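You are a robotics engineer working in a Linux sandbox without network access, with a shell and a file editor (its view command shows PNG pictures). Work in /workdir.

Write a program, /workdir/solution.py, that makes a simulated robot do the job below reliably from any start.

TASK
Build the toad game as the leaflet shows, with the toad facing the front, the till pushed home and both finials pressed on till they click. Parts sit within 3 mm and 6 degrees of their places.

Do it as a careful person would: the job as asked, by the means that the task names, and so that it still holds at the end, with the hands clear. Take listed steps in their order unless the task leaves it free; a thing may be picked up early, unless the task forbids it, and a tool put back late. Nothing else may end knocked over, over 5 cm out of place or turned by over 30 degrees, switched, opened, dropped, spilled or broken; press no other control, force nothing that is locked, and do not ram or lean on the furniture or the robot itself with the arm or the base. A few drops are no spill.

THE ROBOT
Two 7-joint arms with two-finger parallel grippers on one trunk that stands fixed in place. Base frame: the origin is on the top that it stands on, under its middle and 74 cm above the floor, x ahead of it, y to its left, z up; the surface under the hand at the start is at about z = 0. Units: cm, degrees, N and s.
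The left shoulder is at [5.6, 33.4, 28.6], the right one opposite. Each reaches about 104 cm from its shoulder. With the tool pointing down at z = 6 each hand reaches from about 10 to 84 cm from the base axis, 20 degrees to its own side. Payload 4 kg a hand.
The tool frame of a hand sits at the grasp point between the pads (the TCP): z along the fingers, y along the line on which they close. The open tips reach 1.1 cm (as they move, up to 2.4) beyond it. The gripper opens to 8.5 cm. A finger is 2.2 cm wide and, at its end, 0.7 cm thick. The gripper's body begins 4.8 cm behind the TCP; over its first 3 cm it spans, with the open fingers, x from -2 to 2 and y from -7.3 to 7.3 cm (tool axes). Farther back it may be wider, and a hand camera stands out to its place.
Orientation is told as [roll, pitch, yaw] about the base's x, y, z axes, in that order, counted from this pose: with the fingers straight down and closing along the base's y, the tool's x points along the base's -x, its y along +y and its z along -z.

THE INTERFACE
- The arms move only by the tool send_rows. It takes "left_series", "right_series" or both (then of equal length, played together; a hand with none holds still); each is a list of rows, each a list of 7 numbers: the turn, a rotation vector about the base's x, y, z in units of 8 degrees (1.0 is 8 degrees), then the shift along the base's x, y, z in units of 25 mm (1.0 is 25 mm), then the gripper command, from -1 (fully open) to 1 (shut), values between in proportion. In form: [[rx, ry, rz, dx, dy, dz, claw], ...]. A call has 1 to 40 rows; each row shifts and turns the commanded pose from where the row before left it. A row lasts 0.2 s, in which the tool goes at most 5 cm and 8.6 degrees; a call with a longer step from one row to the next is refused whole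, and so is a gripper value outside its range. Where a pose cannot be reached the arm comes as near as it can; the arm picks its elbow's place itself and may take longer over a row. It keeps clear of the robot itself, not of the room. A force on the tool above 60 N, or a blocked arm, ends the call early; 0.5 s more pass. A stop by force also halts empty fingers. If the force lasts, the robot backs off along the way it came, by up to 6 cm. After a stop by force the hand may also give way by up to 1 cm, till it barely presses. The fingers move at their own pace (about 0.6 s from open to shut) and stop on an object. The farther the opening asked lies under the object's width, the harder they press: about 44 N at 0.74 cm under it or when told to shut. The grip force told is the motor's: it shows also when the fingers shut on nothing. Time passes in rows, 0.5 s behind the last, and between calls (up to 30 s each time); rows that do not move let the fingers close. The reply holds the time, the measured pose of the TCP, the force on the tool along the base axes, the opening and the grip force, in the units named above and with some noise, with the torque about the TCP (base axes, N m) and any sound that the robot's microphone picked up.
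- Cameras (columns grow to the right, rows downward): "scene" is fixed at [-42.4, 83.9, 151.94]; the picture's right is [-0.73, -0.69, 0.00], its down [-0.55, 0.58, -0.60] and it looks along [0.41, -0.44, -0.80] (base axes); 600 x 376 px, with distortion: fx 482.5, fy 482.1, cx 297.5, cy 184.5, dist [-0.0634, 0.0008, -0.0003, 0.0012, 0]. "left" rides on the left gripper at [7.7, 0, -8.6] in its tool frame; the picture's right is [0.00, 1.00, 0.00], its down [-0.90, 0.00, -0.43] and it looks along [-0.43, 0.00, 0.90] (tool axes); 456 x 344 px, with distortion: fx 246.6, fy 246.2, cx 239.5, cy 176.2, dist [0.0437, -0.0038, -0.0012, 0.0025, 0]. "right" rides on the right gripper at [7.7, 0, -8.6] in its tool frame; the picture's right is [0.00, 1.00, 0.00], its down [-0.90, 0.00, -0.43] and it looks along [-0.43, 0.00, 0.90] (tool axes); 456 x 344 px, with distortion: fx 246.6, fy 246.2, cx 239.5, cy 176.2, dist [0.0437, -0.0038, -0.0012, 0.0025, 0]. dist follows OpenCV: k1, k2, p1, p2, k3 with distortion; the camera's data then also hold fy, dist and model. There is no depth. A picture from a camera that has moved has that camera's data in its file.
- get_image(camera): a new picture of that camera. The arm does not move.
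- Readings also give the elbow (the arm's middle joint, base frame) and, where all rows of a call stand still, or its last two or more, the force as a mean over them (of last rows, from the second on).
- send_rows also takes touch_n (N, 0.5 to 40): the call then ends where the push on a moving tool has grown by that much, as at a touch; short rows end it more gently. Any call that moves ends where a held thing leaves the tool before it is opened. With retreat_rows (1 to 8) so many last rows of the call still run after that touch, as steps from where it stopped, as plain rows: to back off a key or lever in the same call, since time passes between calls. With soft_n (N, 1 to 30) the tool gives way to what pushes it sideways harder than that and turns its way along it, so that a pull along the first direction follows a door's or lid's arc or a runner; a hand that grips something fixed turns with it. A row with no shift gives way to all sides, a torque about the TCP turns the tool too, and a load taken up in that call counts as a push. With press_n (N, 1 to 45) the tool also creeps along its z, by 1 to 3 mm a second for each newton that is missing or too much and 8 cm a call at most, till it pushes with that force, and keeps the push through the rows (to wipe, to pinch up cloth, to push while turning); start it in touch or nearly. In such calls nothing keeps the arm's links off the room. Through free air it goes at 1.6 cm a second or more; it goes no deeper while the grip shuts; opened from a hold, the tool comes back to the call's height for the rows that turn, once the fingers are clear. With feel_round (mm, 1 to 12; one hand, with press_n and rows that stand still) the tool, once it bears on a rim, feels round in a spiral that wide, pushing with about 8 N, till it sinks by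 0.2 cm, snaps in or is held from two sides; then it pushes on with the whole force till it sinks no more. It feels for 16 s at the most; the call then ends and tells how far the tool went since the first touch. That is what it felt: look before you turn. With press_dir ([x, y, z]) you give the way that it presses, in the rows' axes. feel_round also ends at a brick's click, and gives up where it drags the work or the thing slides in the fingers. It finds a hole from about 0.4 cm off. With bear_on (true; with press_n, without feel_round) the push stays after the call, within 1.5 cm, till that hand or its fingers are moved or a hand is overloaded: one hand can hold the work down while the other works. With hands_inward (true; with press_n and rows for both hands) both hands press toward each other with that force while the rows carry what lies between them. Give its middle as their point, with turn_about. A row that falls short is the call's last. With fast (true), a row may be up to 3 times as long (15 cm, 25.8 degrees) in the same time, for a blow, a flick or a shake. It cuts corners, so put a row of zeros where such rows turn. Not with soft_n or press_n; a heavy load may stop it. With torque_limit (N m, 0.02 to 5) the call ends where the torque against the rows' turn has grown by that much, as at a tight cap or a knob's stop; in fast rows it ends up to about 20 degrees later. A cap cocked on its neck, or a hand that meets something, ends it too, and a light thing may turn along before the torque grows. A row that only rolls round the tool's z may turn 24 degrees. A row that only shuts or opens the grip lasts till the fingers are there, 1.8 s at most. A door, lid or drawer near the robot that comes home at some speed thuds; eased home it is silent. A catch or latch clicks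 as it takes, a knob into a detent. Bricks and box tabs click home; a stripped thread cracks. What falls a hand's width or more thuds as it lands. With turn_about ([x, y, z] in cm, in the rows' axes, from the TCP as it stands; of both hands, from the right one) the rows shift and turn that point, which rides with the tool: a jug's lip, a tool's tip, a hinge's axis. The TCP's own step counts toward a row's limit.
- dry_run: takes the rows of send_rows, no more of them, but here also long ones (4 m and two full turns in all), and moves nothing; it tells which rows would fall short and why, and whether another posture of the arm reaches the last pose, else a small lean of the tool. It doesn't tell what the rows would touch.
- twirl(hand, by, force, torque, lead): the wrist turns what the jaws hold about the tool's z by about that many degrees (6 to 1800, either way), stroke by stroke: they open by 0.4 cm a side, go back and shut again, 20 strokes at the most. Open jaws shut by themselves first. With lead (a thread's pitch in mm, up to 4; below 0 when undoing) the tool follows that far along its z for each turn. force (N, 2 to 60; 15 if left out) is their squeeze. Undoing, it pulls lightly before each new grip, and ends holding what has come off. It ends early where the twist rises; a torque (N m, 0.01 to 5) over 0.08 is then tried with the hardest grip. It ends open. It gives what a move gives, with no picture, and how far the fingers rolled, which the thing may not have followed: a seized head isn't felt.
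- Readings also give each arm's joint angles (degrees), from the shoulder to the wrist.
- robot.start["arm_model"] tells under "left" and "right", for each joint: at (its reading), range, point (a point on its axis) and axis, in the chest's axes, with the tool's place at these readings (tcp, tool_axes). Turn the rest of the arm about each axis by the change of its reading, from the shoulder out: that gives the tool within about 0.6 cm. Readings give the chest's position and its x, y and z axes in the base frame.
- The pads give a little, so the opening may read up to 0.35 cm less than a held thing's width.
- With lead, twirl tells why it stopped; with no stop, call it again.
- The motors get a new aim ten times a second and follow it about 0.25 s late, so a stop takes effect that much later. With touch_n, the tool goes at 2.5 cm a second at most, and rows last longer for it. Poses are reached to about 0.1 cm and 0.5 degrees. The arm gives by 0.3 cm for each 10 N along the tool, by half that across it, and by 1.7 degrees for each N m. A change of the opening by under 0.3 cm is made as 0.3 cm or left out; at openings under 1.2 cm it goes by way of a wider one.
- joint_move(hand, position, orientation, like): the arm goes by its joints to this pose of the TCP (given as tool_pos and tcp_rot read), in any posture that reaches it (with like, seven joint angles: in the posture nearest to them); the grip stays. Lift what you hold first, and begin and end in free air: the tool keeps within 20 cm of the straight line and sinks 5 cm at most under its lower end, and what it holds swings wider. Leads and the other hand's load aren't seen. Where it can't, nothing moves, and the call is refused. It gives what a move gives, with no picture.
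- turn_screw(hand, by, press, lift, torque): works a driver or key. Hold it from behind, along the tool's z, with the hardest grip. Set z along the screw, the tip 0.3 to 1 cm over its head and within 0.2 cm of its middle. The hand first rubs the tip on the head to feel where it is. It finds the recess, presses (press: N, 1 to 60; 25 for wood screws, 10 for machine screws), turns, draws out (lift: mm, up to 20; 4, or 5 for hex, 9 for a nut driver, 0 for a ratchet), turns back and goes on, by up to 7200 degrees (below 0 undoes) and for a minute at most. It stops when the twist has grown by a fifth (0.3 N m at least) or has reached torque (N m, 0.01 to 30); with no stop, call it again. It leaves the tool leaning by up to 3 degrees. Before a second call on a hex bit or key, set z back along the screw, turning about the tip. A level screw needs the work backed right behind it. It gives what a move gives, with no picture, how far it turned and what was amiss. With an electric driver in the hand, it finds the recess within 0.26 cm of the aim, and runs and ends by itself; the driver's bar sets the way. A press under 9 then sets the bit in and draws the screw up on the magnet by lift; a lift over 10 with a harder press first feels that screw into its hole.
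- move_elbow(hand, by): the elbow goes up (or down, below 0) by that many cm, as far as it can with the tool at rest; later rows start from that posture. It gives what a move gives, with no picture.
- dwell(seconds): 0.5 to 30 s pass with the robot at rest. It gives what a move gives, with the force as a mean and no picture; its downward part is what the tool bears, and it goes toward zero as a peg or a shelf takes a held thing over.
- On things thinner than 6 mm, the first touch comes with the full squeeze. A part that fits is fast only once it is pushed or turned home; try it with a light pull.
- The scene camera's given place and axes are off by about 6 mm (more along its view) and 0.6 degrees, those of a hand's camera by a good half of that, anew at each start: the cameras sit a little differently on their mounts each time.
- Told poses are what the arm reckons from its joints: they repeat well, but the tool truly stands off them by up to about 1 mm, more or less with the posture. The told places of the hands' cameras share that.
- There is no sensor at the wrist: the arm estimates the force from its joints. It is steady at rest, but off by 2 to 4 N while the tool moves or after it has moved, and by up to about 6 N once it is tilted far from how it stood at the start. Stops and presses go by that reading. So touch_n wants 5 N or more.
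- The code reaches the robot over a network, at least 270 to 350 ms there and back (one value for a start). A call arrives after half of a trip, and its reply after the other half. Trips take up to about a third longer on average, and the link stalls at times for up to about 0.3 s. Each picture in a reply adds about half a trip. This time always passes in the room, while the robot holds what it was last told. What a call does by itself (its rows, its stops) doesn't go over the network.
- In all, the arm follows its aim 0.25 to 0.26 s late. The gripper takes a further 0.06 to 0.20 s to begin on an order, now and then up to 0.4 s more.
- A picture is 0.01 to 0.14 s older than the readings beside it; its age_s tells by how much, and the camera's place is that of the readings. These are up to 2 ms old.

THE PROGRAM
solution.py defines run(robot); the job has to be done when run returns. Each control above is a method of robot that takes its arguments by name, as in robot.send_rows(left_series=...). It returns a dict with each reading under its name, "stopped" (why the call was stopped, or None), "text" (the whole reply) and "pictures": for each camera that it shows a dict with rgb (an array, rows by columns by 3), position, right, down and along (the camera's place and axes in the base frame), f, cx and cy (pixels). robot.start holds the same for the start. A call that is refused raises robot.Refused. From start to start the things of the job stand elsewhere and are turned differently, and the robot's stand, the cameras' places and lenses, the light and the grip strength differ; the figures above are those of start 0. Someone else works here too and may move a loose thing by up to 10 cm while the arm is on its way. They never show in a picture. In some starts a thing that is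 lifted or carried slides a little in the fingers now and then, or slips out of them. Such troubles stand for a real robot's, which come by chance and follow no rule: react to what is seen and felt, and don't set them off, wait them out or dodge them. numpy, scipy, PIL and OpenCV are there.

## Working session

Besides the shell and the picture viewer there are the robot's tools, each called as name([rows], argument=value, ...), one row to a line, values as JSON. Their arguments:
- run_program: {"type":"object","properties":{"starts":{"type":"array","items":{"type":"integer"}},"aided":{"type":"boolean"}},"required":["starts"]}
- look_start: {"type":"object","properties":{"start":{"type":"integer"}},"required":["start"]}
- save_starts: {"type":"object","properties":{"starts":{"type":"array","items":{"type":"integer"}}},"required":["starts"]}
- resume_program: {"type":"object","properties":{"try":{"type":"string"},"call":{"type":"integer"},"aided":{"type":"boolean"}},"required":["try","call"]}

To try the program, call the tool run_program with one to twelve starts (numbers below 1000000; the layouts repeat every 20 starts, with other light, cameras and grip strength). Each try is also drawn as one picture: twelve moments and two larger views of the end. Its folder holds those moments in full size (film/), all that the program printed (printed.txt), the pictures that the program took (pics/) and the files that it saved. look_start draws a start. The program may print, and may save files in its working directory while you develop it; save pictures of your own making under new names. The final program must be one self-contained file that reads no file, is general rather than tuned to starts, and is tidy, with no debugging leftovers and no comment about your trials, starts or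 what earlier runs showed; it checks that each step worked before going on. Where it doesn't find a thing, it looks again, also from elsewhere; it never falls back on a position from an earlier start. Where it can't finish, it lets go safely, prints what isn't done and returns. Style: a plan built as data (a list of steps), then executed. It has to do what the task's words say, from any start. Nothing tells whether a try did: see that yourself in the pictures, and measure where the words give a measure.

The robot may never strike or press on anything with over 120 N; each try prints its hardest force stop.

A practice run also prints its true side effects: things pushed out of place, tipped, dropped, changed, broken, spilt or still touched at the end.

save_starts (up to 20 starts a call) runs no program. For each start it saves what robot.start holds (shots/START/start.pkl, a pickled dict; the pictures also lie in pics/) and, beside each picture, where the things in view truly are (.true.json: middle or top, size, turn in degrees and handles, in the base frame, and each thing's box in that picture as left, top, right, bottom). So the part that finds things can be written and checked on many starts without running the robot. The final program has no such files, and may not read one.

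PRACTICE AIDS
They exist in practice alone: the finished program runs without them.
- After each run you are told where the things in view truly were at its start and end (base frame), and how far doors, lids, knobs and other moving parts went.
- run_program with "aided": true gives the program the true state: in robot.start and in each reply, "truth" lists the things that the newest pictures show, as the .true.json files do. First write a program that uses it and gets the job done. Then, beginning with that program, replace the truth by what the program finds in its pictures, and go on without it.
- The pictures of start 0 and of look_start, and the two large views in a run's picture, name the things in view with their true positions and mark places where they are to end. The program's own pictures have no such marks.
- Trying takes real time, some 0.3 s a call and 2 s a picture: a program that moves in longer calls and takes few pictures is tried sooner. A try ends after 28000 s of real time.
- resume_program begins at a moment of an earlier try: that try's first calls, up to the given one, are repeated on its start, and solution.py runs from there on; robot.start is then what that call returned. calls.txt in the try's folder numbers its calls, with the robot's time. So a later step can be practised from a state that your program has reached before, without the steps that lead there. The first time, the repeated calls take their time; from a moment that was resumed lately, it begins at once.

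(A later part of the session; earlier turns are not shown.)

```bash
cd /workdir && cat src/e_scene.py
```

```text
# ---------------------------------------------------------------------------
# What is on the table
# ---------------------------------------------------------------------------

class Thing:
    """A part or a piece of the furnishing, and where it was last seen. It is level if it lies in one of its rests."""

    def __init__(self, kind, pose, level=True):
        self.kind, self.shape, self.pose, self.level, self.lost = kind, kind.shape, pose, level, False

    def __iter__(self):
        return iter((self.shape, self.pose))

    @property
    def middle(self):
        return apply(self.pose, self.shape.middle)


class Fitted(Thing):
    """A part in its seat: it goes where the cabinet goes. It isn't fast while it still needs a push."""

    def __init__(self, kind, seat, cabinet, fast=True):
        self.kind, self.shape, self.seat, self.cabinet, self.fast = kind, kind.shape, seat, cabinet, fast

    @property
    def pose(self):
        return self.cabinet.pose @ self.seat


def solids_of(bodies, above=-np.inf, colours=()):
    """The solids that may hide a thing, since they reach above some height, or pass for it by their colour."""
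    return [patch for patch in patches(bodies)
            if patch.normal is None and (patch.points[:, 2].max() > above or patch.colour in colours)]


def best_match(evidence, group, poses, colours, span):
    return max((evidence.match(group, pose, colours, span) for pose in poses), key=lambda match: match.score)


def sharpen(kind, group, match, views, solids, turns):
    """Searches finely round a rough match."""
    radius = kind.shape.radius
    for span in (0.3 * radius, 0.1 * radius):
        middle = apply(match.pose, kind.shape.middle)
        evidence = Evidence(views, solids, middle, 2 * radius, min(0.25, radius / 22))
        poses = [about(middle, turn(Z, angle)) @ match.pose for angle in turns]
        match, turns = best_match(evidence, group, poses, kind.colours, span), np.divide(turns, 3)
    return match


def resting_poses(kind, views, solids, place):
    """For each way in which a part can rest, the pose near a place that explains the most pixels."""
    group, radius = [Body(kind.shape, SAME)], kind.shape.radius
    for rotation, period in kind.rests:
        rest = resting(kind.shape, rotation)
        evidence = Evidence(views, solids, place + apply(rest, kind.shape.middle), 2.5 * radius + 2, radius / 12)
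        poses = [shift(place) @ turn(Z, angle) @ rest for angle in range(0, period, 15)]
        match = best_match(evidence, group, poses, kind.colours, 2 + radius / 4)
        if match.share > 0.1:
            yield sharpen(kind, group, match, views, solids, (-10, -5, 0, 5, 10)).pose


def tumbled_poses(kind, views, solids, place):
    """Poses near a place, turned any way and at any height, that explain its pixels; bred from random ones."""
    shape, random = kind.shape, np.random.default_rng(0)
    levels = [Evidence(views, solids, place + height * Z, shape.radius + 2, 0.3) for height in np.arange(0.5, 9, 0.5)]
    middle = max(levels, key=lambda level: level.agreed(kind.colours[0]).sum()).middle
    evidence = Evidence(views, solids, middle, 2.5 * shape.radius + 2, shape.radius / 16)

    def matched(pose, span):
        return evidence.match([Body(shape, SAME)], raised_clear(shape, pose, place[2]), kind.colours, span)

    turns = Rotation.random(500, random_state=random).as_rotvec(degrees=True)
    found = [matched(shift(middle) @ turn(vector) @ shift(-shape.middle), 2 + shape.radius / 4) for vector in turns]
    for count, spread in (32, 12), (16, 7), (10, 4), (8, 2):
        found = sorted(found, key=lambda match: -match.score)[:count]
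        for number, _ in itertools.product(range(count), range(15)):
            change = spread * random.normal(size=6) * (0, 0, shape.radius / 60, 1, 1, 1)
            trial = matched(nudged(Body(shape, found[number].pose), change), 0.2 * shape.radius)
            found[number] = max(found[number], trial, key=lambda match: match.score)
    return [match.pose for match in found if match.share > 0.2]


def raised_clear(shape, pose, ground):
    return shift(0, 0, max(0, ground - lowest(shape, pose))) @ pose


def grounded(shape, pose, others):
    """Pictures tell a height badly: this lets a body down, or up, onto what lies just under it."""
    poses = [shift(0, 0, lift) @ pose for lift in np.arange(-1, 1.01, 0.05)]
    free = np.array([min(clearance([Body(shape, pose)], others, 0.1), lowest(shape, pose)) for pose in poses])
    first = np.argmax(free > min(free[-1], 0) - 0.04)
    return poses[first] if first else pose


Guess = namedtuple("Guess", "merit support part")


class Scene:
    """The furnishing, the loose parts and the parts already fitted to the cabinet."""

    def __init__(self):
        self.furnishing, self.loose, self.fitted = {}, [], {}
        self.misses = []    # the tool's poses at which a grip has failed

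    @property
    def cabinet(self):
        return self.furnishing["cabinet"].pose

    def game(self):
        """The cabinet and what is fitted to it, in the cabinet's frame."""
        return [Body(CABINET, SAME)] + [Body(part.shape, part.seat) for part in self.fitted.values()]

    def bodies(self, *without):
        things = [*self.furnishing.values(), *self.loose, *self.fitted.values()]
        return [Body(*thing) for thing in things if thing not in without]

    def ground(self, point):
        """Height of what a part would stand on here."""
        tops = [0.0]
        for name, top in ("board", 0.8), ("rack", 0.8), ("cabinet", DECK):
            if name in self.furnishing:
                shape, pose = self.furnishing[name]
                if np.all(np.abs(apply(inv(pose), point)[:2]) < shape.corners.max(0)[:2]):
                    tops.append(top)
        return max(tops)

    def missing(self):
        known = [part.kind.name for part in [*self.loose, *self.fitted.values()]]
        return [kind for name, kind in KINDS.items() if known.count(name) < kind.count]

    def agreement(self, thing, views, span=0.5):
        """How well the views bear out that a thing is still where it was."""
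        radius = thing.shape.radius
        others = solids_of(self.bodies(thing), lowest(*thing) + 1, thing.kind.colours)
        evidence = Evidence(views, others, thing.middle, 2 * radius, min(0.25, radius / 22))
        return evidence.match([Body(thing.shape, SAME)], thing.pose, thing.kind.colours, span)

    def gone(self, thing, views):
        """Whether the views show its place, and there neither its colour nor its edges."""
        match = self.agreement(thing, views)
        return match.seen > 0.5 and match.share < 0 and match.share + 2 * settle(
            thing, views, (0.15, 0.15, 0.05, 0, 0, 3), self.bodies(thing), (3, 1.5))[1].support < 0

    def offsets(self, views):
        """How far to the side of its seat the views show each fitted part, in the cabinet's frame."""
        def placing(number, index, values):
            errors, shifts = values[:6 * len(views)].reshape(-1, 6), values[6 * len(views):].reshape(-1, 2)
            return shown(views[number], errors[number]) @ self.cabinet @ shift(*shifts[index], 0) @ game[index].pose

        game, things = self.game(), [self.furnishing["cabinet"], *self.fitted.values()]
        sightings = [Sighting(thing.shape, view, partial(placing, number, index), view.hand + self.bodies(thing))
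                     for number, view in enumerate(views) for index, thing in enumerate(things)]
        found = measure(sightings, [0.15] * 6 * len(views) + [0, 0] + [0.25, 0.25] * len(self.fitted))
        return dict(zip(self.fitted, found.values[6 * len(views) + 2:].reshape(-1, 2)))

    def seat_part(self, name, part, seat, fast):
        self.loose.remove(part)
        self.fitted[name] = Fitted(part.kind, seat, self.furnishing["cabinet"], fast)

    def unseat(self, name):
        part = self.fitted.pop(name)
        self.loose.append(Thing(part.kind, part.pose))
        self.loose[-1].lost = True

    def find_furnishing(self, kind, views):
        """Searches the whole table for the cabinet, a tray or the leaflet."""
        old = self.furnishing.get(kind.name)
        group = self.game() if kind.shape is CABINET else [Body(kind.shape, SAME)]
        solids = solids_of(self.loose, DECK) if kind.shape is CABINET else solids_of(self.bodies(old))
        if kind.shape is CABINET and any("red" in part.kind.colours for part in self.fitted.values()):
            kind = replace(kind, colours=["red", "brass", "dark", "green"])     # the walls tint the deck
        x = 58 if kind.shape is LEAFLET else 33
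        evidence = Evidence(views, solids, (x, 0, kind.shape.middle[2]), (50, 80), 0.7)
        poses = [shift(x, 0, 0) @ turn(Z, angle) for angle in range(0, kind.rests[0][1], 10)]
        match = best_match(evidence, group, poses, kind.colours, (20, 50))
        flips = [match, match._replace(pose=match.pose @ HALF_TURN)][:1 + (kind.shape is CABINET)]
        match = max((sharpen(kind, group, flip, views, solids, (-6, -3, 0, 3, 6)) for flip in flips),
                    key=lambda flip: flip.score)
        if match.share > 0.05 and match.seen > 0.3:
            rim_near = kind.shape is BOARD and match.pose[0, 1] < 0
            thing = self.furnishing.setdefault(kind.name, Thing(kind, SAME))
            thing.pose, thing.lost = match.pose @ HALF_TURN if rim_near else match.pose, False
            return True
        return False

    def find_parts(self, views, around, fallen=False):
        """Searches round a place for the parts whose whereabouts aren't known, the best fits first.

        Parts that have fallen may also lie in their seats, or aslant on other things.
        """
        for colour in "red", "brass":
            while wanted := [kind for kind in self.missing() if kind.colours[0] == colour]:
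                spots = self.spots(views, colour, around)[:2 * len(wanted) + 3]
                guesses = [self.guess(Thing(kind, pose), views) for spot in spots for kind in wanted
                           for pose in resting_poses(kind, views, *spot)]
                guesses += [self.guess(Thing(step.kind, self.cabinet @ step.seat), views) for step in PLAN
                            if fallen and step.kind in wanted and step.name not in self.fitted]
                if fallen and not any(guess.support > 0.6 and guess.merit > 0 for guess in guesses):
                    guesses += [self.guess(Thing(kind, pose, level=False), views) for spot in spots[:2] for kind in wanted
                                for pose in tumbled_poses(kind, views, *spot)]
                count = len(self.loose)
                for merit, _, part in sorted(guesses, key=lambda guess: -guess.merit):
                    if part.kind in self.missing() and self.guess(part, views).merit > 0.6 * merit > 0:
                        self.loose.append(part)
                if len(self.loose) == count:
                    break

    def guess(self, part, views):
        """Rates a part's pose by the pixels that it explains and by how well its edges fit."""
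        support = self.refine(part, views) - (0 if part.level else 0.08)
        match = self.agreement(part, views)
        free = clearance([part], [*self.loose, *self.fitted.values()], 0.1) > -0.45
        likely = free and match.seen > 0.5 and support > 0.2 and support + match.share > 0.72
        return Guess(match.score * support * likely, support, part)

    def spots(self, views, colour, around):
        """Places with pixels of a colour that nothing known explains, each with the solids that may hide it."""
        found = []
        for level in 0, DECK:
            solids = solids_of(self.bodies(), level + 1, [colour]) + solids_of(self.loose)
            for place in Evidence(views, solids, (*around[:2], level + 2), 22, 0.25).blobs(colour, 1):
                if abs(self.ground(place) - level) < 1:
                    found.append((solids, np.r_[place[:2], self.ground(place)]))
        return found

    def refine(self, thing, views):
        """Brings a thing's pose in line with its edges; gives how well they support it."""
        others = self.bodies(thing)
        if not thing.level and len(views) > 1:
            thing.pose = grounded(thing.shape, settle(thing, views, (0.4, 0.4, 0.4, 8, 8, 8), others)[0], others)
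        thing.pose, found = settle(thing, views, (0.4, 0.4, 0, 0, 0, 10), others)
        return found.support
```

```bash
cd /workdir && cat src/k_kin.py src/l_arm.py src/m_plan.py
```

```text
# ---------------------------------------------------------------------------
# Arm kinematics
# ---------------------------------------------------------------------------

class Chain:
    """The joints of one arm, used to choose postures well inside their ranges."""

    REST = np.array([0.0, 20, -30, 90, 0, 70, 0])
    PULL = np.array([0.02, 0.1, 1.0, 0.0, 0.1, 0.05, 0.0])
    MARGIN = np.array([15.0, 15, 15, 5, 15, 8, 14])

    def __init__(self, model, chest):
        self.zero = np.array(model["at"])
        self.low, self.high = np.array(model["range"]).T
        self.points = apply(chest, model["point"])
        self.axes = unit(np.array(model["axis"]) @ chest[:3, :3].T)
        tool = shift(model["tcp"])
        tool[:3, :3] = Rotation.from_matrix(np.array(model["tool_axes"]).T).as_matrix()
        self.tool = chest @ tool

    def forward(self, angles):
        """Tool pose, and a point and an axis for each joint."""
        motion, points, axes = np.eye(4), [], []
        for point, axis, angle in zip(self.points, self.axes, angles - self.zero):
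            points.append(apply(motion, point))
            axes.append(motion[:3, :3] @ axis)
            step = turn(axis, angle)
            step[:3, 3] = point - step[:3, :3] @ point
            motion = motion @ step
        return motion @ self.tool, np.array(points), np.array(axes)

    def follow(self, goal, angles, relax=False):
        """Angles near the given ones that come close to the goal, and whether they are a valid answer.

        With relax, the spare freedom moves the arm toward its rest posture.
        """
        low, high = self.low + self.MARGIN, self.high - self.MARGIN
        for _ in range(60):
            pose, points, axes = self.forward(angles)
            error = np.r_[goal[:3, 3] - pose[:3, 3], rotvec(goal @ inv(pose)) / 2]
            jacobian = np.c_[np.radians(np.cross(axes, pose[:3, 3] - points)), axes / 2].T
            excess = np.clip(angles, low, high) - angles
            pull = self.PULL * 1e-3 * relax
            stiff = 0.05 * (excess != 0) * relax
            step = np.linalg.solve(30 * jacobian.T @ jacobian + np.diag(pull + stiff + 1e-3),
                                   30 * jacobian.T @ error + pull * (self.REST - angles) + stiff * excess)
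            angles = angles + step * min(1, 25 / np.abs(step).max(initial=1e-9))
            if np.abs(step).max() < 0.3:
                break
        inside = np.all((angles > self.low + 1) & (angles < self.high - 1))
        return angles, inside and length(error) < 0.3

    def postures(self, goal):
        """Easy postures that reach the goal, the easiest first."""
        wrist = goal[:3, 3] - 31 * goal[:3, 2] - self.points[1]
        seed = self.REST.copy()
        seed[0] = self.zero[0]
        _, points, axes = self.forward(seed)
        seed[0] += axes[0, 2] * ((heading(wrist) - heading(points[5] - points[1]) + 180) % 360 - 180)
        pose, _, axes = self.forward(seed)
        roll = rotvec(align(goal[:3, 2], pose[:3, 2]) @ goal @ inv(pose)) @ axes[6]
        answers = [self.follow(goal, np.r_[seed[:6], last], relax=True)
                   for last in (roll - 360, roll, roll + 360) if abs(last) < 235]
        return sorted((angles for angles, valid in answers if valid), key=self.strain)

    def strain(self, angles):
        room = np.minimum(angles - self.low, self.high - angles) / self.MARGIN
        straight_wrist = max(0, 1 - abs(angles[5]) / 20)
        return (self.PULL @ ((angles - self.REST) / 90) ** 2
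                + np.sum(np.maximum(0, 1.3 - room) ** 2) + 2 * straight_wrist)


# ---------------------------------------------------------------------------
# One arm
# ---------------------------------------------------------------------------

OPEN, SHUT = 8.5, 0.0
EMPTY = 0.25    # the opening under which the fingers hold nothing
TOUCH = 7       # the force that counts as a touch


class Setback(Exception):
    """Something didn't go as planned."""


def raised(pose, height):
    """The pose, lifted to at least this height."""
    return shift(0, 0, max(0, height - pose[2, 3])) @ pose


def between(start, goal, pace):
    """Poses that lead from one pose to another in steps of a row."""
    distance, angle = apart(start, goal)
    count = int(np.ceil(max(distance / pace, angle / 7.5, 1)))
    return [blend(start, goal, share) for share in np.arange(1, count + 1) / count]


class Arm:
    """Moves a hand and keeps its latest readings.

    `tool` is the measured pose and `sent` the pose that the arm has been told to hold.
    A part in the hand is `part`, held by `grip`.
    """

    def __init__(self, robot, side):
        self.robot, self.side = robot, side
        self.outward = 1 if side == "left" else -1
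        self.opening, self.parked = OPEN, False
        self.part = self.grip = self.other = None
        self.offset = np.zeros(3)
        self.read(robot.start)
        chest = shift(robot.start["chest position"])
        chest[:3, :3] = np.array(robot.start["chest axes"]).T
        self.chain = Chain(robot.start["arm_model"][side], chest)
        self.camera = Camera(robot.start["pictures"][side], self.tool)

    def read(self, reply, sent=None):
        self.tool = shift(reply[f"{self.side}_tool_pos"] + self.offset)
        self.tool[:3, :3] = Rotation.from_euler("xyz", reply[f"{self.side}_tcp_rot"], degrees=True).as_matrix()
        self.sent = self.tool = self.tool @ DOWN
        self.angles, self.elbow = np.array(reply[f"{self.side}_joint angles"]), np.array(reply[f"{self.side}_elbow"])
        self.gap, self.force = reply[f"{self.side}_finger_gap"], np.array(reply[f"{self.side}_ft_force"])
        self.stopped = reply["stopped"]
        self.heard = " ".join(line for line in reply["text"].splitlines() if line.startswith("heard"))
        if sent is not None and not self.stopped and self.at(sent, 0.25, 0.7):
            self.sent = shift((self.tool - sent)[:3, 3] / 2) @ sent
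        if self.part:
            self.part.pose = self.tool @ inv(self.grip.tool)
            if self.gap < EMPTY:
                name, self.part.lost, self.part = self.part.kind.name, True, None
                raise Setback(f"the {name} slipped out of the fingers")

    def look(self):
        return View(self.robot.get_image(camera=self.side)["pictures"][self.side], self.camera, self.gap, self.tool)

    def reconcile(self, views):
        """The tool's readings are off by a fixed shift. Views with the hand turned tell it from the camera's mount."""
        rows = np.vstack([np.c_[view.reading[:3, :3], X, Y] for view in views])
        answer = np.linalg.lstsq(rows, np.ravel([(view.told - view.reading)[:3, 3] for view in views]), rcond=None)[0]
        turns = Rotation.from_matrix([view.reading[:3, :3].T @ view.told[:3, :3] for view in views])
        self.camera.mount = shift(answer[:3]) @ turn(turns.mean().as_rotvec(degrees=True))
        offset = np.r_[answer[3:], 0]
        self.offset, self.tool, self.sent = self.offset + offset, shift(offset) @ self.tool, shift(offset) @ self.sent
        for view in views:
            view.develop()

    def at(self, pose, distance=0.5, angle=1.0):
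        return np.all(np.less(apart(self.tool, pose), (distance, angle)))

    def fits(self, grip):
        """Whether the fingers stand as they do on a part that is so gripped."""
        return abs(self.gap - grip.width + 0.05) < (0.45 if grip.rough else 0.22)

    def play(self, poses, **options):
        """Sends the hand through poses that lie a row apart. False if it was stopped or fell short."""
        for first in range(0, len(poses), 40):
            chunk = poses[first:first + 40]
            rows = [[*(rotvec(b @ inv(a)) / 8).tolist(), *((b - a)[:3, 3] / 2.5).tolist(), 1 - 2 * self.opening / OPEN]
                    for a, b in zip([self.sent] + chunk, chunk)]
            self.read(self.robot.send_rows(**{f"{self.side}_series": rows}, **options), chunk[-1])
            if self.stopped or not self.at(chunk[-1], 2, 3):
                return False
        return True

    def glide(self, goal, pace=3.5, **options):
        return self.play(between(self.sent, goal, pace), **options)

    def go(self, goal, pace=3.5, **options):
        """Goes straight to a pose in free air."""
        if self.glide(goal, pace, **options) and not self.at(goal, 0.25) and length(self.force) < TOUCH + 2:
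            self.glide(goal, pace, **options)
        if self.stopped or not self.at(goal):
            raise Setback(f"the {self.side} hand didn't get where it was sent")

    def move(self, offset, pace=3.5):
        self.go(shift(offset) @ self.sent, pace)

    def feel(self, goal, pace=0.4, touch=TOUCH):
        """Goes toward a pose till the hand meets something; a touch that gives way again doesn't count."""
        for _ in range(4):
            before = self.tool
            if self.glide(goal, pace, touch_n=touch) or self.at(before, 0.08):
                break

    def press(self, force, rows=3, **options):
        """Pushes along the tool, then lets the push off."""
        self.play([self.sent] * rows, press_n=force, **options)
        heard = self.heard
        self.glide(self.sent @ shift(0, 0, -0.03 * force - 0.3), 1)
        return heard

    def close_in(self, goal):
        """Goes to a pose nearby as exactly as the arm can. It skips very small steps, hence the detours."""
        self.go(goal, 1.5)
        for _ in range(3):
            error = goal - self.tool
            if length(error[:2, 3]) > 0.06 or abs(error[2, 3]) > 0.1 or abs(rotvec(inv(goal) @ self.tool)[2]) > 0.15:
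                self.play([shift(0, 0, 0.2) @ goal @ turn(Z, 0.7), goal])

    def set_fingers(self, opening):
        self.opening = min(opening, OPEN)
        self.play([self.sent])

    def swing(self, goal):
        """Poses that lead straight to the goal, rolling the way that ends in an easy posture; and that posture."""
        postures = self.chain.postures(goal)
        if not postures:
            raise Setback(f"a place is out of the {self.side} arm's reach")
        posture = min(postures, key=lambda angles: self.chain.strain(angles) + abs(angles[6] - self.angles[6]) / 300)
        unrolled = align(self.sent[:3, 2], goal[:3, 2]) @ self.sent
        unrolled[:3, 3] = goal[:3, 3]
        wanted = posture[6] - self.chain.follow(unrolled, self.angles)[0][6]
        roll = rotvec(inv(unrolled) @ goal)[2]
        roll += 360 * np.round((wanted * self.chain.axes[6] @ self.chain.tool[:3, 2] - roll) / 360)
        distance, angle = apart(self.sent, unrolled)
        shares = np.linspace(0, 1, 2 + int(max(distance / (3.5 if self.part else 4.3), np.hypot(angle, roll) / 7.4)))
        return [blend(self.sent, unrolled, share) @ turn(Z, roll * share) for share in shares], posture

    def strain(self, tool):
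        """How awkward a pose is for this arm."""
        postures = self.chain.postures(tool)
        return self.chain.strain(postures[0]) + max(0, -self.outward * tool[1, 3]) / 25 if postures else np.inf

    def cramped(self, posture):
        return self.chain.strain(self.angles) > self.chain.strain(posture) + 1.2

    def twisted(self):
        """Whether the shoulder is wound so far from rest that rows would soon meet a joint's limit."""
        return abs(self.angles[2] - Chain.REST[2]) > 95 or abs(self.angles[0]) > 135

    def rearrange(self, goal, posture):
        """Goes by the joints, to take up an easy posture."""
        orientation = Rotation.from_matrix((goal @ DOWN)[:3, :3]).as_euler("xyz", degrees=True)
        self.read(self.robot.joint_move(hand=self.side, position=goal[:3, 3].tolist(),
                                        orientation=orientation.tolist(), like=posture.tolist()))


# ---------------------------------------------------------------------------
# Choosing grips and ways
# ---------------------------------------------------------------------------

# A way to take or leave a part: its pose and the fingers' opening there. It is
# left on the "table", in its "seat" or in the other "hand", which takes a twin of it by a grip.
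Hold = namedtuple("Hold", "cost pose opening place twin grip", defaults=["table", None, None])
Carry = namedtuple("Carry", "cost arm part grip source")
Push = namedtuple("Push", "cost arm tool way")
LIFTS = (0.4, 1.5, 3, 6, 10)
OVER_GAME = 24      # a height at which the hand is over the game
CLEAR_HEIGHT = 34   # and one at which it is over everything with any part
STEEPEST = 56       # the most that the hand leans near the table
AJAR = 0.8          # how far from home the till is let go
GAP = 0.35          # between a part and the cabinet when they are lined up
MOST_STRAIN = 12


def cheapest(options):
    return min(filter(None, options), key=lambda option: option.cost, default=None)


def hands(tools, gap):
    return [Body(shape, tool) for tool in tools for shape in gripper_shapes(round(gap, 1))]


def room(tools, gap, obstacles, enough=0.6):
    """How far the hand stays from the table and the obstacles at these poses; its body needs more."""
    least = enough
    for shape, margin in zip(gripper_shapes(round(gap, 1)), (0, 0.35)):
        bodies = [Body(shape, tool) for tool in tools]
        least = min(least, clearance(bodies, obstacles, enough + margin) - margin,
                    min(lowest(*body) for body in bodies) - margin)
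    return least


def way_out(tool):
    """The steepest direction in which the open fingers leave a part without pushing it."""
    return unit(Z - tool[2, 1] * tool[:3, 1])


class Planner:
    """Finds how a part gets to its seat: straight, or set down or handed over on the way.

    It remembers what it has worked out, so it serves for one state of the scene only.
    """

    def __init__(self, scene, arms, part, step, cabinet):
        self.arms, self.part, self.step, self.cabinet, self.misses = arms, part, step, cabinet, scene.misses
        self.around = scene.bodies(part, scene.furnishing["cabinet"], *scene.fitted.values()) + [Body(STAND, SAME)]
        self.obstacles = self.around + [Body(shape, cabinet @ place) for shape, place in scene.game()]
        self.known = {}

    def remembered(self, work, *arguments):
        key = (work.__name__, *(item.round(2).tobytes() if isinstance(item, np.ndarray) else item for item in arguments))
            self.known[key] = work(*arguments)

    def hold(self, arm, pose, grip):
        """How the hand takes or leaves the part at this pose, from above; None if it can't."""
        tool = pose @ grip.tool
        lean = slope(-tool[:3, 2])
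        if lean > STEEPEST or room([tool], grip.width, self.obstacles) < 0.06:
            return None
        way = [shift(lift * way_out(tool)) @ tool for lift in LIFTS]
        for play in 0.8, 0.5, 0.3, 0.15:
            opening = min(grip.width + 2 * play, OPEN)
            free = room(way, opening, self.obstacles + [Body(self.part.shape, pose)])
            if free > min(0.5 * play, 0.25) and room([tool], opening, self.obstacles) > 0.04:
                cost = max(arm.strain(tool), arm.strain(raised(tool, OVER_GAME))) + (lean / 40) ** 2 + 0.3 / free
                missed = sum(np.all(np.less(apart(tool, miss), (1, 20))) for miss in self.misses)
                return Hold(cost + 2 * abs(tool[2, 1]) + 2 * missed, pose, opening) if cost < MOST_STRAIN else None
        return None

    def seating(self, arm, grip):
        """The best way to bring the part, so held, into its seat."""
        def option(seat):
            if self.part.shape is not TILL:
                hold = self.hold(arm, self.cabinet @ seat, grip)
                return hold and hold._replace(place="seat")
            way = [self.cabinet @ shift(np.add(self.step.gates[0], (0, y, 0))) @ seat for y in (-GAP, 1, 3, 6 - AJAR)]
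            first, last = self.hold(arm, way[0], grip), self.hold(arm, way[-1], grip)
            free = clearance([Body(TILL, pose) for pose in way], self.around, 1)
            if first and last and free > 0.2:
                return Hold(max(first.cost, last.cost) + 0.3 / free, self.cabinet @ seat, last.opening, "seat")
            return None

        return None if grip.rough else cheapest(option(self.step.seat @ twin) for twin in self.part.kind.twins)

    def can_seat(self):
        return any(self.onward(arm, grip, 1) for arm in self.arms for grip in self.part.kind.grips)

    def spots(self, arm):
        """Free places on an arm's side of the table, the roomy and near ones first."""
        places = np.array(list(itertools.product(range(15, 56, 4), arm.outward * np.arange(-12, 61, 4), [0.0])))
        free = np.min([shape.distance(apply(inv(pose), places + 0.4 * Z)) for shape, pose in self.obstacles], 0)
        feet = np.vstack([apply(pose, shape.corners)[:, :2] for shape, pose in self.obstacles])
        sides = ConvexHull(feet).equations      # the table reaches at least as far as the things on it
        free = np.minimum(free, 4 - np.max(places[:, :2] @ sides[:, :2].T + sides[:, 2], axis=1))
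        free -= min(self.part.shape.radius, 6)
        merit = np.minimum(free, 6) - 0.12 * length(places - self.part.middle) - 0.2 * np.abs(places[:, 0] - 39)
        chosen = []
        for index in np.argsort(-merit):
            if free[index] > 0 and all(length(places[index] - place) > 9 for place in chosen):
                chosen.append(places[index])
        return chosen[:4]

    def layings(self, arm, grip, rotation):
        """Ways to set the part down so turned, each with the pose in which it then comes to rest."""
        kind, rest = self.part.kind, resting(self.part.shape, rotation)
        back = -(rest @ grip.tool)[:3, 2]
        rock = np.clip(slope(back) - 42, 0, kind.steady if slope(rest[:3, 2]) < 1 else 0)
        rocked = shift(0, 0, 0.1) @ resting(kind.shape, turn(unit(np.cross(back, Z)), rock) @ rotation)
        for spot in self.remembered(self.spots, arm) if slope(back) - rock < STEEPEST else []:
            places = [shift(spot) @ turn(Z, angle) for angle in range(0, 360, 45)]
            options = [(self.hold(arm, place @ rocked, grip), place @ rest) for place in places
                       if clearance([Body(kind.shape, place @ rest)], self.obstacles, 1.1) > 1]
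            yield from sorted((option for option in options if option[0]), key=lambda option: option[0].cost)

    def staging(self, arm, grip, carries):
        """Where to set down the part, so held, to get it to its seat in so many more carries."""
        best = None
        for rotation, _ in self.part.kind.rests:
            for hold, landing in itertools.islice(self.layings(arm, grip, rotation), 10):
                if carry := self.remembered(self.carry, landing, carries):
                    best = cheapest([best, hold._replace(cost=hold.cost + carry.cost / 2)])
                    if carry.cost < 3 * carries:
                        break
            if best:
                break
        return best

    def riddance(self, arm, grip):
        """Where to set down the part at all: as it can lie, or else as it hangs from the hand."""
        hanging = DOWN @ inv(grip.tool) @ shift(grip.tool[:3, 3])
        for rotation in [rest[0] for rest in self.part.kind.rests] + [hanging]:
            for hold, _ in self.layings(arm, grip, rotation):
                return hold
        return None

    def handover(self, giver, grip):
        """Where to hold out the part so that the other hand takes it by a grip that serves for the seat."""
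        taker, opening, options = giver.other, 4.0, []
        giving = hands([grip.tool @ shift(0, 0, -back) for back in (0, 4, 8)], min(grip.width + 1.6, OPEN))
        for wanted, twin in itertools.product(self.part.kind.grips, self.part.kind.twins):
            tool = twin @ wanted.tool
            taking = hands([tool @ shift(0, 0, -back) for back in (0, 4, 8)], opening)
            if not options and self.onward(taker, wanted, 1) and clearance(taking, giving, 2.1) > 2:
                spread = align(tool[:3, 2] - grip.tool[:3, 2], giver.outward * Y)
                for y, roll in itertools.product((-20, 0, 20), range(0, 360, 45)):
                    pose = shift(38, y, 26) @ turn(Y, roll) @ spread @ shift(-self.part.shape.middle)
                    bodies = [Body(shape, pose @ place) for shape, place in [*giving, *taking, (self.part.shape, SAME)]]
                    if min(lowest(*body) for body in bodies) > 5 and clearance(bodies, self.obstacles, 3.1) > 3:
                        cost = giver.strain(pose @ grip.tool) + taker.strain(pose @ tool) + pose[2, :3] @ tool[:3, 2]
                        options.append(Hold(cost + 4, pose, opening, "hand", twin, wanted))
        return cheapest(option for option in options if option.cost < MOST_STRAIN)

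    def onward(self, arm, grip, carries):
        """Where the part, so held, is to go next to be in its seat after so many carries."""
        key = arm, grip.tool.round(2).tobytes(), grip.rough, carries
            self.known[key] = self.seating(arm, grip) if carries == 1 else self.staging(arm, grip, carries - 1)
            if carries == 2 and self.part.shape.radius > 8 and not self.known[key]:
                self.known[key] = self.handover(arm, grip)

    def carry(self, pose, carries):
        """The first of so many carries that take the part from this pose to its seat, or None."""
        takings, best = [], None
        for arm, grip in itertools.product(self.arms, self.part.kind.grips):
            if arm.outward * pose[1, 3] > -15 and (carries > 1 or self.onward(arm, grip, 1)):
                hold = cheapest(self.hold(arm, pose @ twin, grip) for twin in self.part.kind.twins)
                takings += [Carry(hold.cost + grip.effort + arm.parked, arm, self.part, grip, hold)] if hold else []
        for taking in sorted(takings, key=lambda taking: taking.cost):
            if (not best or carries == 1) and (target := self.onward(taking.arm, taking.grip, carries)):
                best = cheapest([best, taking._replace(cost=taking.cost + target.cost)])
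        return best

    def nudging(self):
        """How the shut fingers push the part off to where it can be gripped, or at least elsewhere."""
        (shape, pose), middle, pushes = self.part, self.part.middle, []
        points = apply(pose, shape.skin)
        for yaw, height in itertools.product(range(0, 360, 30), points[:, 2].min() + np.array([0.25, 0.8, 1.4])):
            along, across = ((points - middle) @ turn(Z, yaw)[:3, :2]).T
            ahead, met = turn(Z, yaw)[:3, 0], (np.abs(across) < 1) & (points[:, 2] > height + 0.3)
            if met.any() and clearance([Body(shape, shift(d * ahead + 0.3 * Z) @ pose) for d in (1, 2.5, 4)], self.obstacles, 1) > 0:
                start = shift(*(middle + (along[met].min() - 1.6) * ahead)[:2], height + fingertip(SHUT))
                for tool in (start @ turn(Z, yaw + roll) @ DOWN for roll in range(0, 360, 90)):
                    down = [shift(0, 0, lift) @ tool for lift in (0, *LIFTS)]
                    if (room([shift(d * ahead) @ tool for d in (1.5, 3, 4.5)], SHUT, self.obstacles) > 0.1
                            and room(down, SHUT, [*self.obstacles, self.part]) > 0.1):
                        pushes += [Push(arm.strain(tool) + height, arm, tool, 4.5 * ahead) for arm in self.arms]
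        pushes = sorted((push for push in pushes if push.cost < MOST_STRAIN + middle[2]), key=lambda push: push.cost)
        helpful = (push for carries in (1, 2, 3) for push in pushes
                   if self.remembered(self.carry, shift(0.8 * push.way) @ pose, carries))
        return next(itertools.chain(helpful, pushes), None)
```

```bash
cd /workdir && cat src/n_job.py src/z_dev.py
```

```text
# ---------------------------------------------------------------------------
# The job
# ---------------------------------------------------------------------------

AIRSPACE = Shape(1.5, green=[box((-11, 11), (-9, 9), (0, 16.5))])


def overhead(point, height, yaw):
    return shift(np.clip(point[0], 22, 52), point[1], height) @ turn(Z, yaw) @ DOWN


class Askew(Setback):
    """A part lies so in the fingers that it has to be set down and taken anew."""


class Workshop:
    """The two arms and what they know of the table: moving about and looking."""

    def __init__(self, robot):
        self.robot, self.scene = robot, Scene()
        self.arms = self.right, self.left = Arm(robot, "right"), Arm(robot, "left")
        self.right.other, self.left.other = self.left, self.right

    def crossing_height(self, arm, path):
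        """The least height at which the hand and its part pass well over everything along a path."""
        if len(self.scene.furnishing) < len(FURNISHING):
            return CLEAR_HEIGHT - 8
        obstacles = self.scene.bodies(arm.part) + [Body(AIRSPACE, self.scene.cabinet)]
        load = hands([SAME], max(arm.gap, arm.opening))
        load += [Body(arm.part.shape, inv(arm.grip.tool))] if arm.part else []
        for height in range(8, CLEAR_HEIGHT, 2):
            movers = [Body(shape, raised(tool, height) @ place) for tool in path[::2] + path[-1:] for shape, place in load]
            if min(lowest(*body) for body in movers) > 3 and clearance(movers, obstacles, 2.1) > 2:
                return height
        return CLEAR_HEIGHT

    def transit(self, arm, goal):
        """Takes a hand straight up, across and straight down to a pose."""
        path, posture = arm.swing(goal)
        height = self.crossing_height(arm, path)
        path = [raised(pose, height) for pose in path]
        easy = not arm.twisted()
        if easy:
            rise = between(arm.sent, path[0], 3.5) + path[:1] if path[0][2, 3] > arm.sent[2, 3] + 0.3 else []
            easy = arm.play(rise + path[1:]) and not arm.cramped(posture)
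            if arm.stopped:
                raise Setback(f"the {arm.side} arm met something")
        if not easy:
            if arm.tool[2, 3] < CLEAR_HEIGHT - 2:
                arm.glide(raised(arm.sent, CLEAR_HEIGHT))
            over = raised(goal, CLEAR_HEIGHT)
            inward = unit(arm.chain.points[1] - over[:3, 3]) * (1, 1, 0)
            arm.rearrange(over if arm.chain.postures(over) else shift(12 * inward) @ over, posture)
            arm.go(raised(goal, height))
        if not arm.at(goal):
            arm.go(goal)

    def park(self, arm):
        """Takes an arm out to its side, with its elbow too."""
        if not arm.parked:
            poses = [overhead((33, 50 * arm.outward), 36, yaw) for yaw in range(0, 360, 45)]
            self.transit(arm, min(poses, key=lambda pose: arm.strain(pose) + apart(arm.tool, pose)[1] / 90))
            if arm.outward * arm.elbow[1] < 30:
                easiest = min(poses, key=arm.strain)
                arm.rearrange(easiest, arm.chain.postures(easiest)[0])
            arm.parked = True

    def give_turn(self, arm):
        """Clears the table's airspace for one arm."""
        self.park(arm.other)
        arm.parked = False

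    def view(self, arm, point, height, yaw):
        arm.opening = arm.opening if arm.part else OPEN
        self.transit(arm, overhead(point, height, yaw))
        return arm.look()

    def views_round(self, arm, point, height, yaws, off=5):
        return [self.view(arm, point - off * turn(Z, yaw)[:3, 0], height, yaw) for yaw in yaws]

    def looker(self, point):
        """The arm that is to look at a place."""
        near = [arm for arm in self.arms if arm.outward * point[1] > -15]
        arm = min(near, key=lambda arm: (arm.parked, -arm.outward * point[1]))
        self.give_turn(arm)
        return arm

    def survey(self):
        """Finds the furnishing, calibrates each hand's camera on the cabinet and finds the parts."""
        overviews = {self.right: self.view(self.right, (34, -22), 42, 0), self.left: self.view(self.left, (34, 28), 42, 0)}
        views = list(overviews.values())
        if not self.scene.find_furnishing(FURNISHING["cabinet"], views):
            self.find_cabinet()
        for arm, tray in (self.left, "rack"), (self.right, "board"):
            self.give_turn(arm)
            self.calibrate(arm, overviews[arm])
            for name in "board", "rack", "leaflet":
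                self.scene.find_furnishing(FURNISHING[name], views)
            if tray in self.scene.furnishing:
                self.explore(self.scene.furnishing[tray].middle, [overviews[arm]])
        self.search(thorough=False)

    def calibrate(self, arm, overview):
        cabinet = self.scene.furnishing["cabinet"]
        for _ in range(3):
            views = [overview] + [self.view(arm, cabinet.middle + 2 * turn(Z, yaw)[:3, 0], 26, yaw) for yaw in (-90, 180)]
            arm.reconcile(views)
            if calibrate(arm.camera, views, cabinet):
                return
            self.find_cabinet()
            self.give_turn(arm)
            overview = self.view(arm, cabinet.middle, 38, 0)
        raise Setback("the cabinet can't be measured")

    def find_cabinet(self):
        """Looks for the cabinet from higher up, from more and more places."""
        known, views = self.scene.furnishing.get("cabinet"), []
        for point in [known.middle if known else (32, 5), (32, 5), (32, -12), (32, 24)]:
            arm = self.looker(point)
            views += [self.view(arm, point, 38, yaw) for yaw in (-90, 180)]
            if self.scene.find_furnishing(FURNISHING["cabinet"], views):
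                self.scene.refine(self.scene.furnishing["cabinet"], views)
                return
        raise Setback("the cabinet can't be found")

    def explore(self, point, earlier=(), thorough=False):
        """Looks at a place from several sides, forgets the parts that are gone from there and adds those not known."""
        arm, scene, views = self.looker(point), self.scene, []
        yaws = (180, 90, -90, 0) if arm is self.left else (180, -30, -90, 90)
        for yaw in yaws[:4 if thorough else 2]:
            with suppress(Setback):
                views += self.views_round(arm, point, 25 + scene.ground(point) / 2, [yaw], 6 * thorough)
        if not views:
            return
        for name in FURNISHING.keys() - scene.furnishing.keys():
            scene.find_furnishing(FURNISHING[name], views)
        scene.loose = [part for part in scene.loose if not part.lost and not scene.gone(part, views)]
        known = len(scene.loose)
        views += earlier
        scene.find_parts(views, point, thorough)
        trays = [scene.furnishing[name] for name in ("board", "rack") if name in scene.furnishing]
        for thing in scene.loose[known:] + [tray for tray in trays if length(tray.middle - point) < 8]:
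            scene.refine(thing, views)

    def search(self, places=(), thorough=True):
        """Looks for the parts whose whereabouts aren't known: at some likely places first, then all over the table."""
        start = places[0] if places else np.zeros(3)
        grid = [np.array((x, y, 0.0)) for x in (24, 44) for y in range(-44, 45, 22)]
        for point in [*places, *sorted(grid, key=lambda point: length(point - start))]:
            if self.scene.missing():
                self.explore(point, thorough=thorough)

    def track_cabinet(self, view):
        cabinet = self.scene.furnishing["cabinet"]
        pose, found = settle(cabinet, [view], (0.3, 0.3, 0, 0, 0, 1.5), self.scene.bodies(cabinet), (7, 3, 1.5))
        if found.support < 0.28:
            cabinet.lost = True
            raise Setback("the cabinet isn't where it was")
        cabinet.pose = pose

    def track_part(self, arm, view):
        """Measures how a wall or the till lies between the fingers, in which it may have slid or pivoted."""
        part, pads = arm.part, np.array((0, 0, fingertip(arm.grip.width) - 0.8))
        follow = follow_till if part.shape is TILL else follow_wall
        held, support = follow(part.shape, view, inv(arm.grip.tool), pads, [*view.hand, *self.scene.bodies(part)])
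        if support < 0.3:
            raise Askew(f"the {part.kind.name} has shifted in the fingers")
        arm.grip, part.pose = arm.grip._replace(tool=inv(held)), view.tool @ held
# ======================= DEV ONLY =======================
import pickle, time, traceback, sys
DEV = dict(n=0, truth=[], clock=0, calls=0, text='')
LOG = open('log.txt', 'w', buffering=1)
class Budget(BaseException): pass
def fmt(v, d=2): return '[' + ' '.join(f'{x:.{d}f}' for x in np.ravel(v)) + ']'
def caller(k=2):
    f = sys._getframe(k); names = []
    while f and len(names) < 2:
        if f.f_code.co_name not in ('play', 'glide', 'go', 'move', 'wrapped', '<listcomp>', '<lambda>', 'dev_play', 'dev_look', 'dev_measure', 'settle', 'fit'): names.append(f.f_code.co_name)
        f = f.f_back
    return '<'.join(names)
def log(*a): _print(f"{DEV['clock']:.0f}#{DEV['calls']}", *a, file=LOG)
_print = print
def print(*a): log('SAY', *a); _print(f"{DEV['clock']:.0f}", *a)
class Spy:
    def __init__(s, r): s.r = r; s.start = r.start; s.Refused = r.Refused; DEV['keys'] = set(r.start); DEV['t0'] = r.start['clock']
    def __getattr__(s, n):
        def f(**k):
            DEV['calls'] += 1
            if DEV['clock'] - DEV['t0'] > MAX_CLOCK or DEV['n'] > MAX_LOOKS: raise Budget()
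            d = getattr(s.r, n)(**k); DEV['clock'] = d.get('clock', DEV['clock']); DEV['reply'] = d; DEV['text'] = d.get('text', '')
            if n == 'get_image': DEV['truth'] = d.get('truth', [])
            if n == 'joint_move': log('JOINT_MOVE', k['hand'], fmt(k['position'], 0), fmt(k['like'], 0))
            return d
        return f
MAX_CLOCK, MAX_LOOKS = 1600, 220
_play, _look, _measure, _run = Arm.play, Arm.look, measure, run
def dev_play(s, poses, **o):
    try: ok = _play(s, poses, **o)
    finally:
        extra = [l[:160] for l in DEV['text'].split('\n') if l.split(':')[0] not in DEV['keys'] and 'joints allow' not in l and 'mean force' not in l and 'changed by as much' not in l and l.strip()]
        log(s.side[0], caller(), len(poses), *[f'{k}={v}' for k, v in o.items() if k != 'touch_n'], fmt(s.tool[:3, 3]), 'e', fmt((poses[-1] - s.tool)[:3, 3]), f'{apart(s.tool, poses[-1])[1]:.1f}', 'F', fmt(s.force, 0), 'g', s.gap,
            *(['q', fmt(s.angles, 0)] if 'transit' in caller() else []), 'TOUCH' if s.stopped and 'changed by' in s.stopped else '', *extra)
    return ok
def truth_of(s):
    t = [t for t in DEV['truth'] if s.part and s.part.kind.name in t['name'].replace('toad game', '')]
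    if not t: return ''
    t = min(t, key=lambda t: length(s.part.middle - t['centre']))
    return f"true-est {fmt(s.tool[:3, :3].T @ (t['centre'] - s.part.middle))} tilt {t['tilt']}/{slope(s.part.pose[:3, 2]):.1f} yaw {t['yaw']}/{heading(s.part.pose[:3, 0]):.1f}"
def dev_look(s):
    v = _look(s); DEV['n'] += 1; v.number = DEV['n']; p = DEV['reply']['pictures'][s.side]; B = DEV['builder']
    pickle.dump(dict(picture=p, reading=s.tool, side=s.side, gap=s.gap, mount=s.camera.mount, error=s.camera.error, cream=s.camera.cream, truth=DEV['truth'], where=caller(), calls=DEV['calls'],
                     things=[(t.kind.name, t.pose) for t in [*B.scene.furnishing.values(), *B.scene.loose]], fitted=[(n, t.kind.name, t.seat) for n, t in B.scene.fitted.items()],
                     held=s.part and (s.part.kind.name, s.grip.tool, s.grip.width)), open(f"v{DEV['n']:03d}.pkl", 'wb'))
    log('LOOK', DEV['n'], s.side[0], caller(), truth_of(s))
    return v
def dev_measure(sightings, *a, **k):
    f = _measure(sightings, *a, **k); DEV['found'] = f; shape = sightings[0].shape
    name = [n for n, kind in {**FURNISHING, **KINDS}.items() if kind.shape is shape][0]
    if not any(n in caller() for n in ('follow', 'guess', 'gone')): log('   measure', name, caller(), fmt(f.values[:15] if len(f.values) > 6 else f.values[f.doubts > 0]), f'sup {f.support:.2f}')
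    return f
Arm.play, Arm.look, measure = dev_play, dev_look, dev_measure
def wrap(cls, name, say):
    old = getattr(cls, name)
    def wrapped(s, *a, **k):
        t = time.process_time(); r = old(s, *a, **k); m = say(s, a, r)
        if m is not None: log('  ', name, m, f'({time.process_time() - t:.1f}s)' if time.process_time() - t > 1 else '')
        return r
    setattr(cls, name, wrapped)
def spied(f):
    def g(shape, view, held, pads, blockers):
        t = time.process_time(); r = f(shape, view, held, pads, blockers); DEV['held'] = (r[1], time.process_time() - t); return r
    return g
follow_wall, follow_till = spied(follow_wall), spied(follow_till)
_track = Workshop.track_part
def dev_track(s, arm, *a, **k):
    g = arm.grip.tool
    try: _track(s, arm, *a, **k)
    finally:
        m = arm.part.shape.middle
        log('   held', arm.part.kind.name, 'moved', fmt(apply(inv(arm.grip.tool), m) - apply(inv(g), m)), fmt(rotvec(inv(arm.grip.tool) @ g), 1), f"sup {DEV['held'][0]:.2f}", truth_of(arm))
Workshop.track_part = dev_track
def save_state(s, a, r):
    sc = s.scene
    pickle.dump(dict(arms={m.side: (m.offset, m.camera.mount, m.camera.error, m.camera.cream, m.parked) for m in s.arms},
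                     things=[(t.kind.name, t.pose) for t in [*sc.furnishing.values(), *sc.loose]], fitted=[(n, t.kind.name, t.seat) for n, t in sc.fitted.items()]), open(f"state{DEV['calls']}.pkl", 'wb'))
    return f'======== {a[0].name} {a[0].name in sc.fitted}'
wrap(Builder, 'advance', save_state)
RESUME = None
ONLY = []
if ONLY: PLAN[:] = [s for s in PLAN if s.name in ONLY]
def restore(s):
    d = pickle.load(open(RESUME, 'rb')); sc = s.scene
    for m in s.arms:
        m.offset, m.camera.mount, m.camera.error, m.camera.cream, m.parked = d['arms'][m.side]; m.read(s.robot.start)
    for k, T in d['things']:
        if k in FURNISHING: sc.furnishing[k] = Thing(FURNISHING[k], T)
        else: sc.loose.append(Thing(KINDS[k], T))
    sc.fitted = {n: Fitted(KINDS[k], T, sc.furnishing['cabinet']) for n, k, T in d['fitted']}
if RESUME: Workshop.survey = restore
wrap(Scene, 'offset', lambda s, a, r: f'{a[0].kind.name} {r:.2f}')
_pick = Builder.pick_up
def dev_pick(s, c):
    log('PICK', c.part.kind.name, c.arm.side, 'g', [i for i, g in enumerate(c.part.kind.grips) if g is c.grip], c.grip.width, 'rough' * c.grip.rough, f'cost {c.cost:.1f} open {c.source.opening:.1f}', fmt(c.part.middle, 1), 'level' * c.part.level, f'lean {slope(-(c.source.pose @ c.grip.tool)[:3, 2]):.0f}')
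    _pick(s, c)
Builder.pick_up = dev_pick
wrap(Builder, 'short_by', lambda s, a, r: f'{r.mean():.2f} {r.min():.2f} {r.max():.2f}')
wrap(Scene, 'gone', lambda s, a, r: f'{a[0].kind.name} {r} {fmt(s.agreement(*a)[1:3])}' if r or s.agreement(*a).share < .4 and s.agreement(*a).seen > .5 else None)
wrap(Scene, 'find_parts', lambda s, a, r: ' '.join(f'{p.kind.name}{fmt(p.middle, 1)}/{slope(p.pose[:3, 2]):.0f}' for p in s.loose))
wrap(Scene, 'find_furnishing', lambda s, a, r: f'{a[0].name} {r and fmt(s.furnishing[a[0].name].middle, 1)}')
_explore = Workshop.explore
def dev_explore(s, point, *a, **k):
    known = [p for p in s.scene.loose if not p.lost]; n = DEV['n']; t = time.process_time()
    _explore(s, point, *a, **k)
    if k.get('thorough'):
        log('EXPLORED views', n + 1, DEV['n'], f'{time.process_time() - t:.0f}s')
        for p in s.scene.loose:
            if p not in known:
                T = [t for t in DEV['truth'] if p.kind.name in t['name'].replace('toad game', '')]
                log('FOUND', p.kind.name, fmt(p.middle, 1), f'tilt {slope(p.pose[:3, 2]):.0f}', 'level' * p.level, 'true', [(t['centre'], t['tilt'], t['yaw']) for t in sorted(T, key=lambda t: length(p.middle - t['centre']))[:1]])
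Workshop.explore = dev_explore
DROPS = {}
_transit = Workshop.transit
def dev_transit(s, arm, goal):
    name = arm.part and arm.part.kind.name
    if DROPS.get(name) and caller() .split('<')[0] in ('set_in', 'slide_down', 'slide_in'):
        share = DROPS[name].pop(0)
        if share is not None:
            path, _ = arm.swing(goal); h = s.crossing_height(arm, path)
            if share: 
                path = [raised(p, h) for p in path]; arm.play(between(arm.sent, path[0], 3.5) + path[:max(1, int(share * len(path)))])
            log('DROP', name, fmt(arm.part.middle, 1)); part = arm.part; arm.part = None; arm.set_fingers(arm.gap + 1.0); part.lost = True
            raise Setback('dev drop')
    _transit(s, arm, goal)
Workshop.transit = dev_transit
_init = Workshop.__init__
def dev_init(s, robot):
    DEV['builder'] = s; _init(s, robot)
    if DROP_TEST:
        rng = np.random.default_rng(int(abs(robot.start['left_tool_pos'][0] * 1000 + robot.start['right_tool_pos'][1] * 100)))
        for n in DROP_TEST: DROPS.setdefault(n, []).append(rng.choice([0, 0.01, 0.2, 0.4, 0.6]))
DROP_TEST = []
Workshop.__init__ = dev_init
def run(robot):
    try: _run(Spy(robot))
    except BaseException: print(traceback.format_exc()[-900:])
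    log('END')
```

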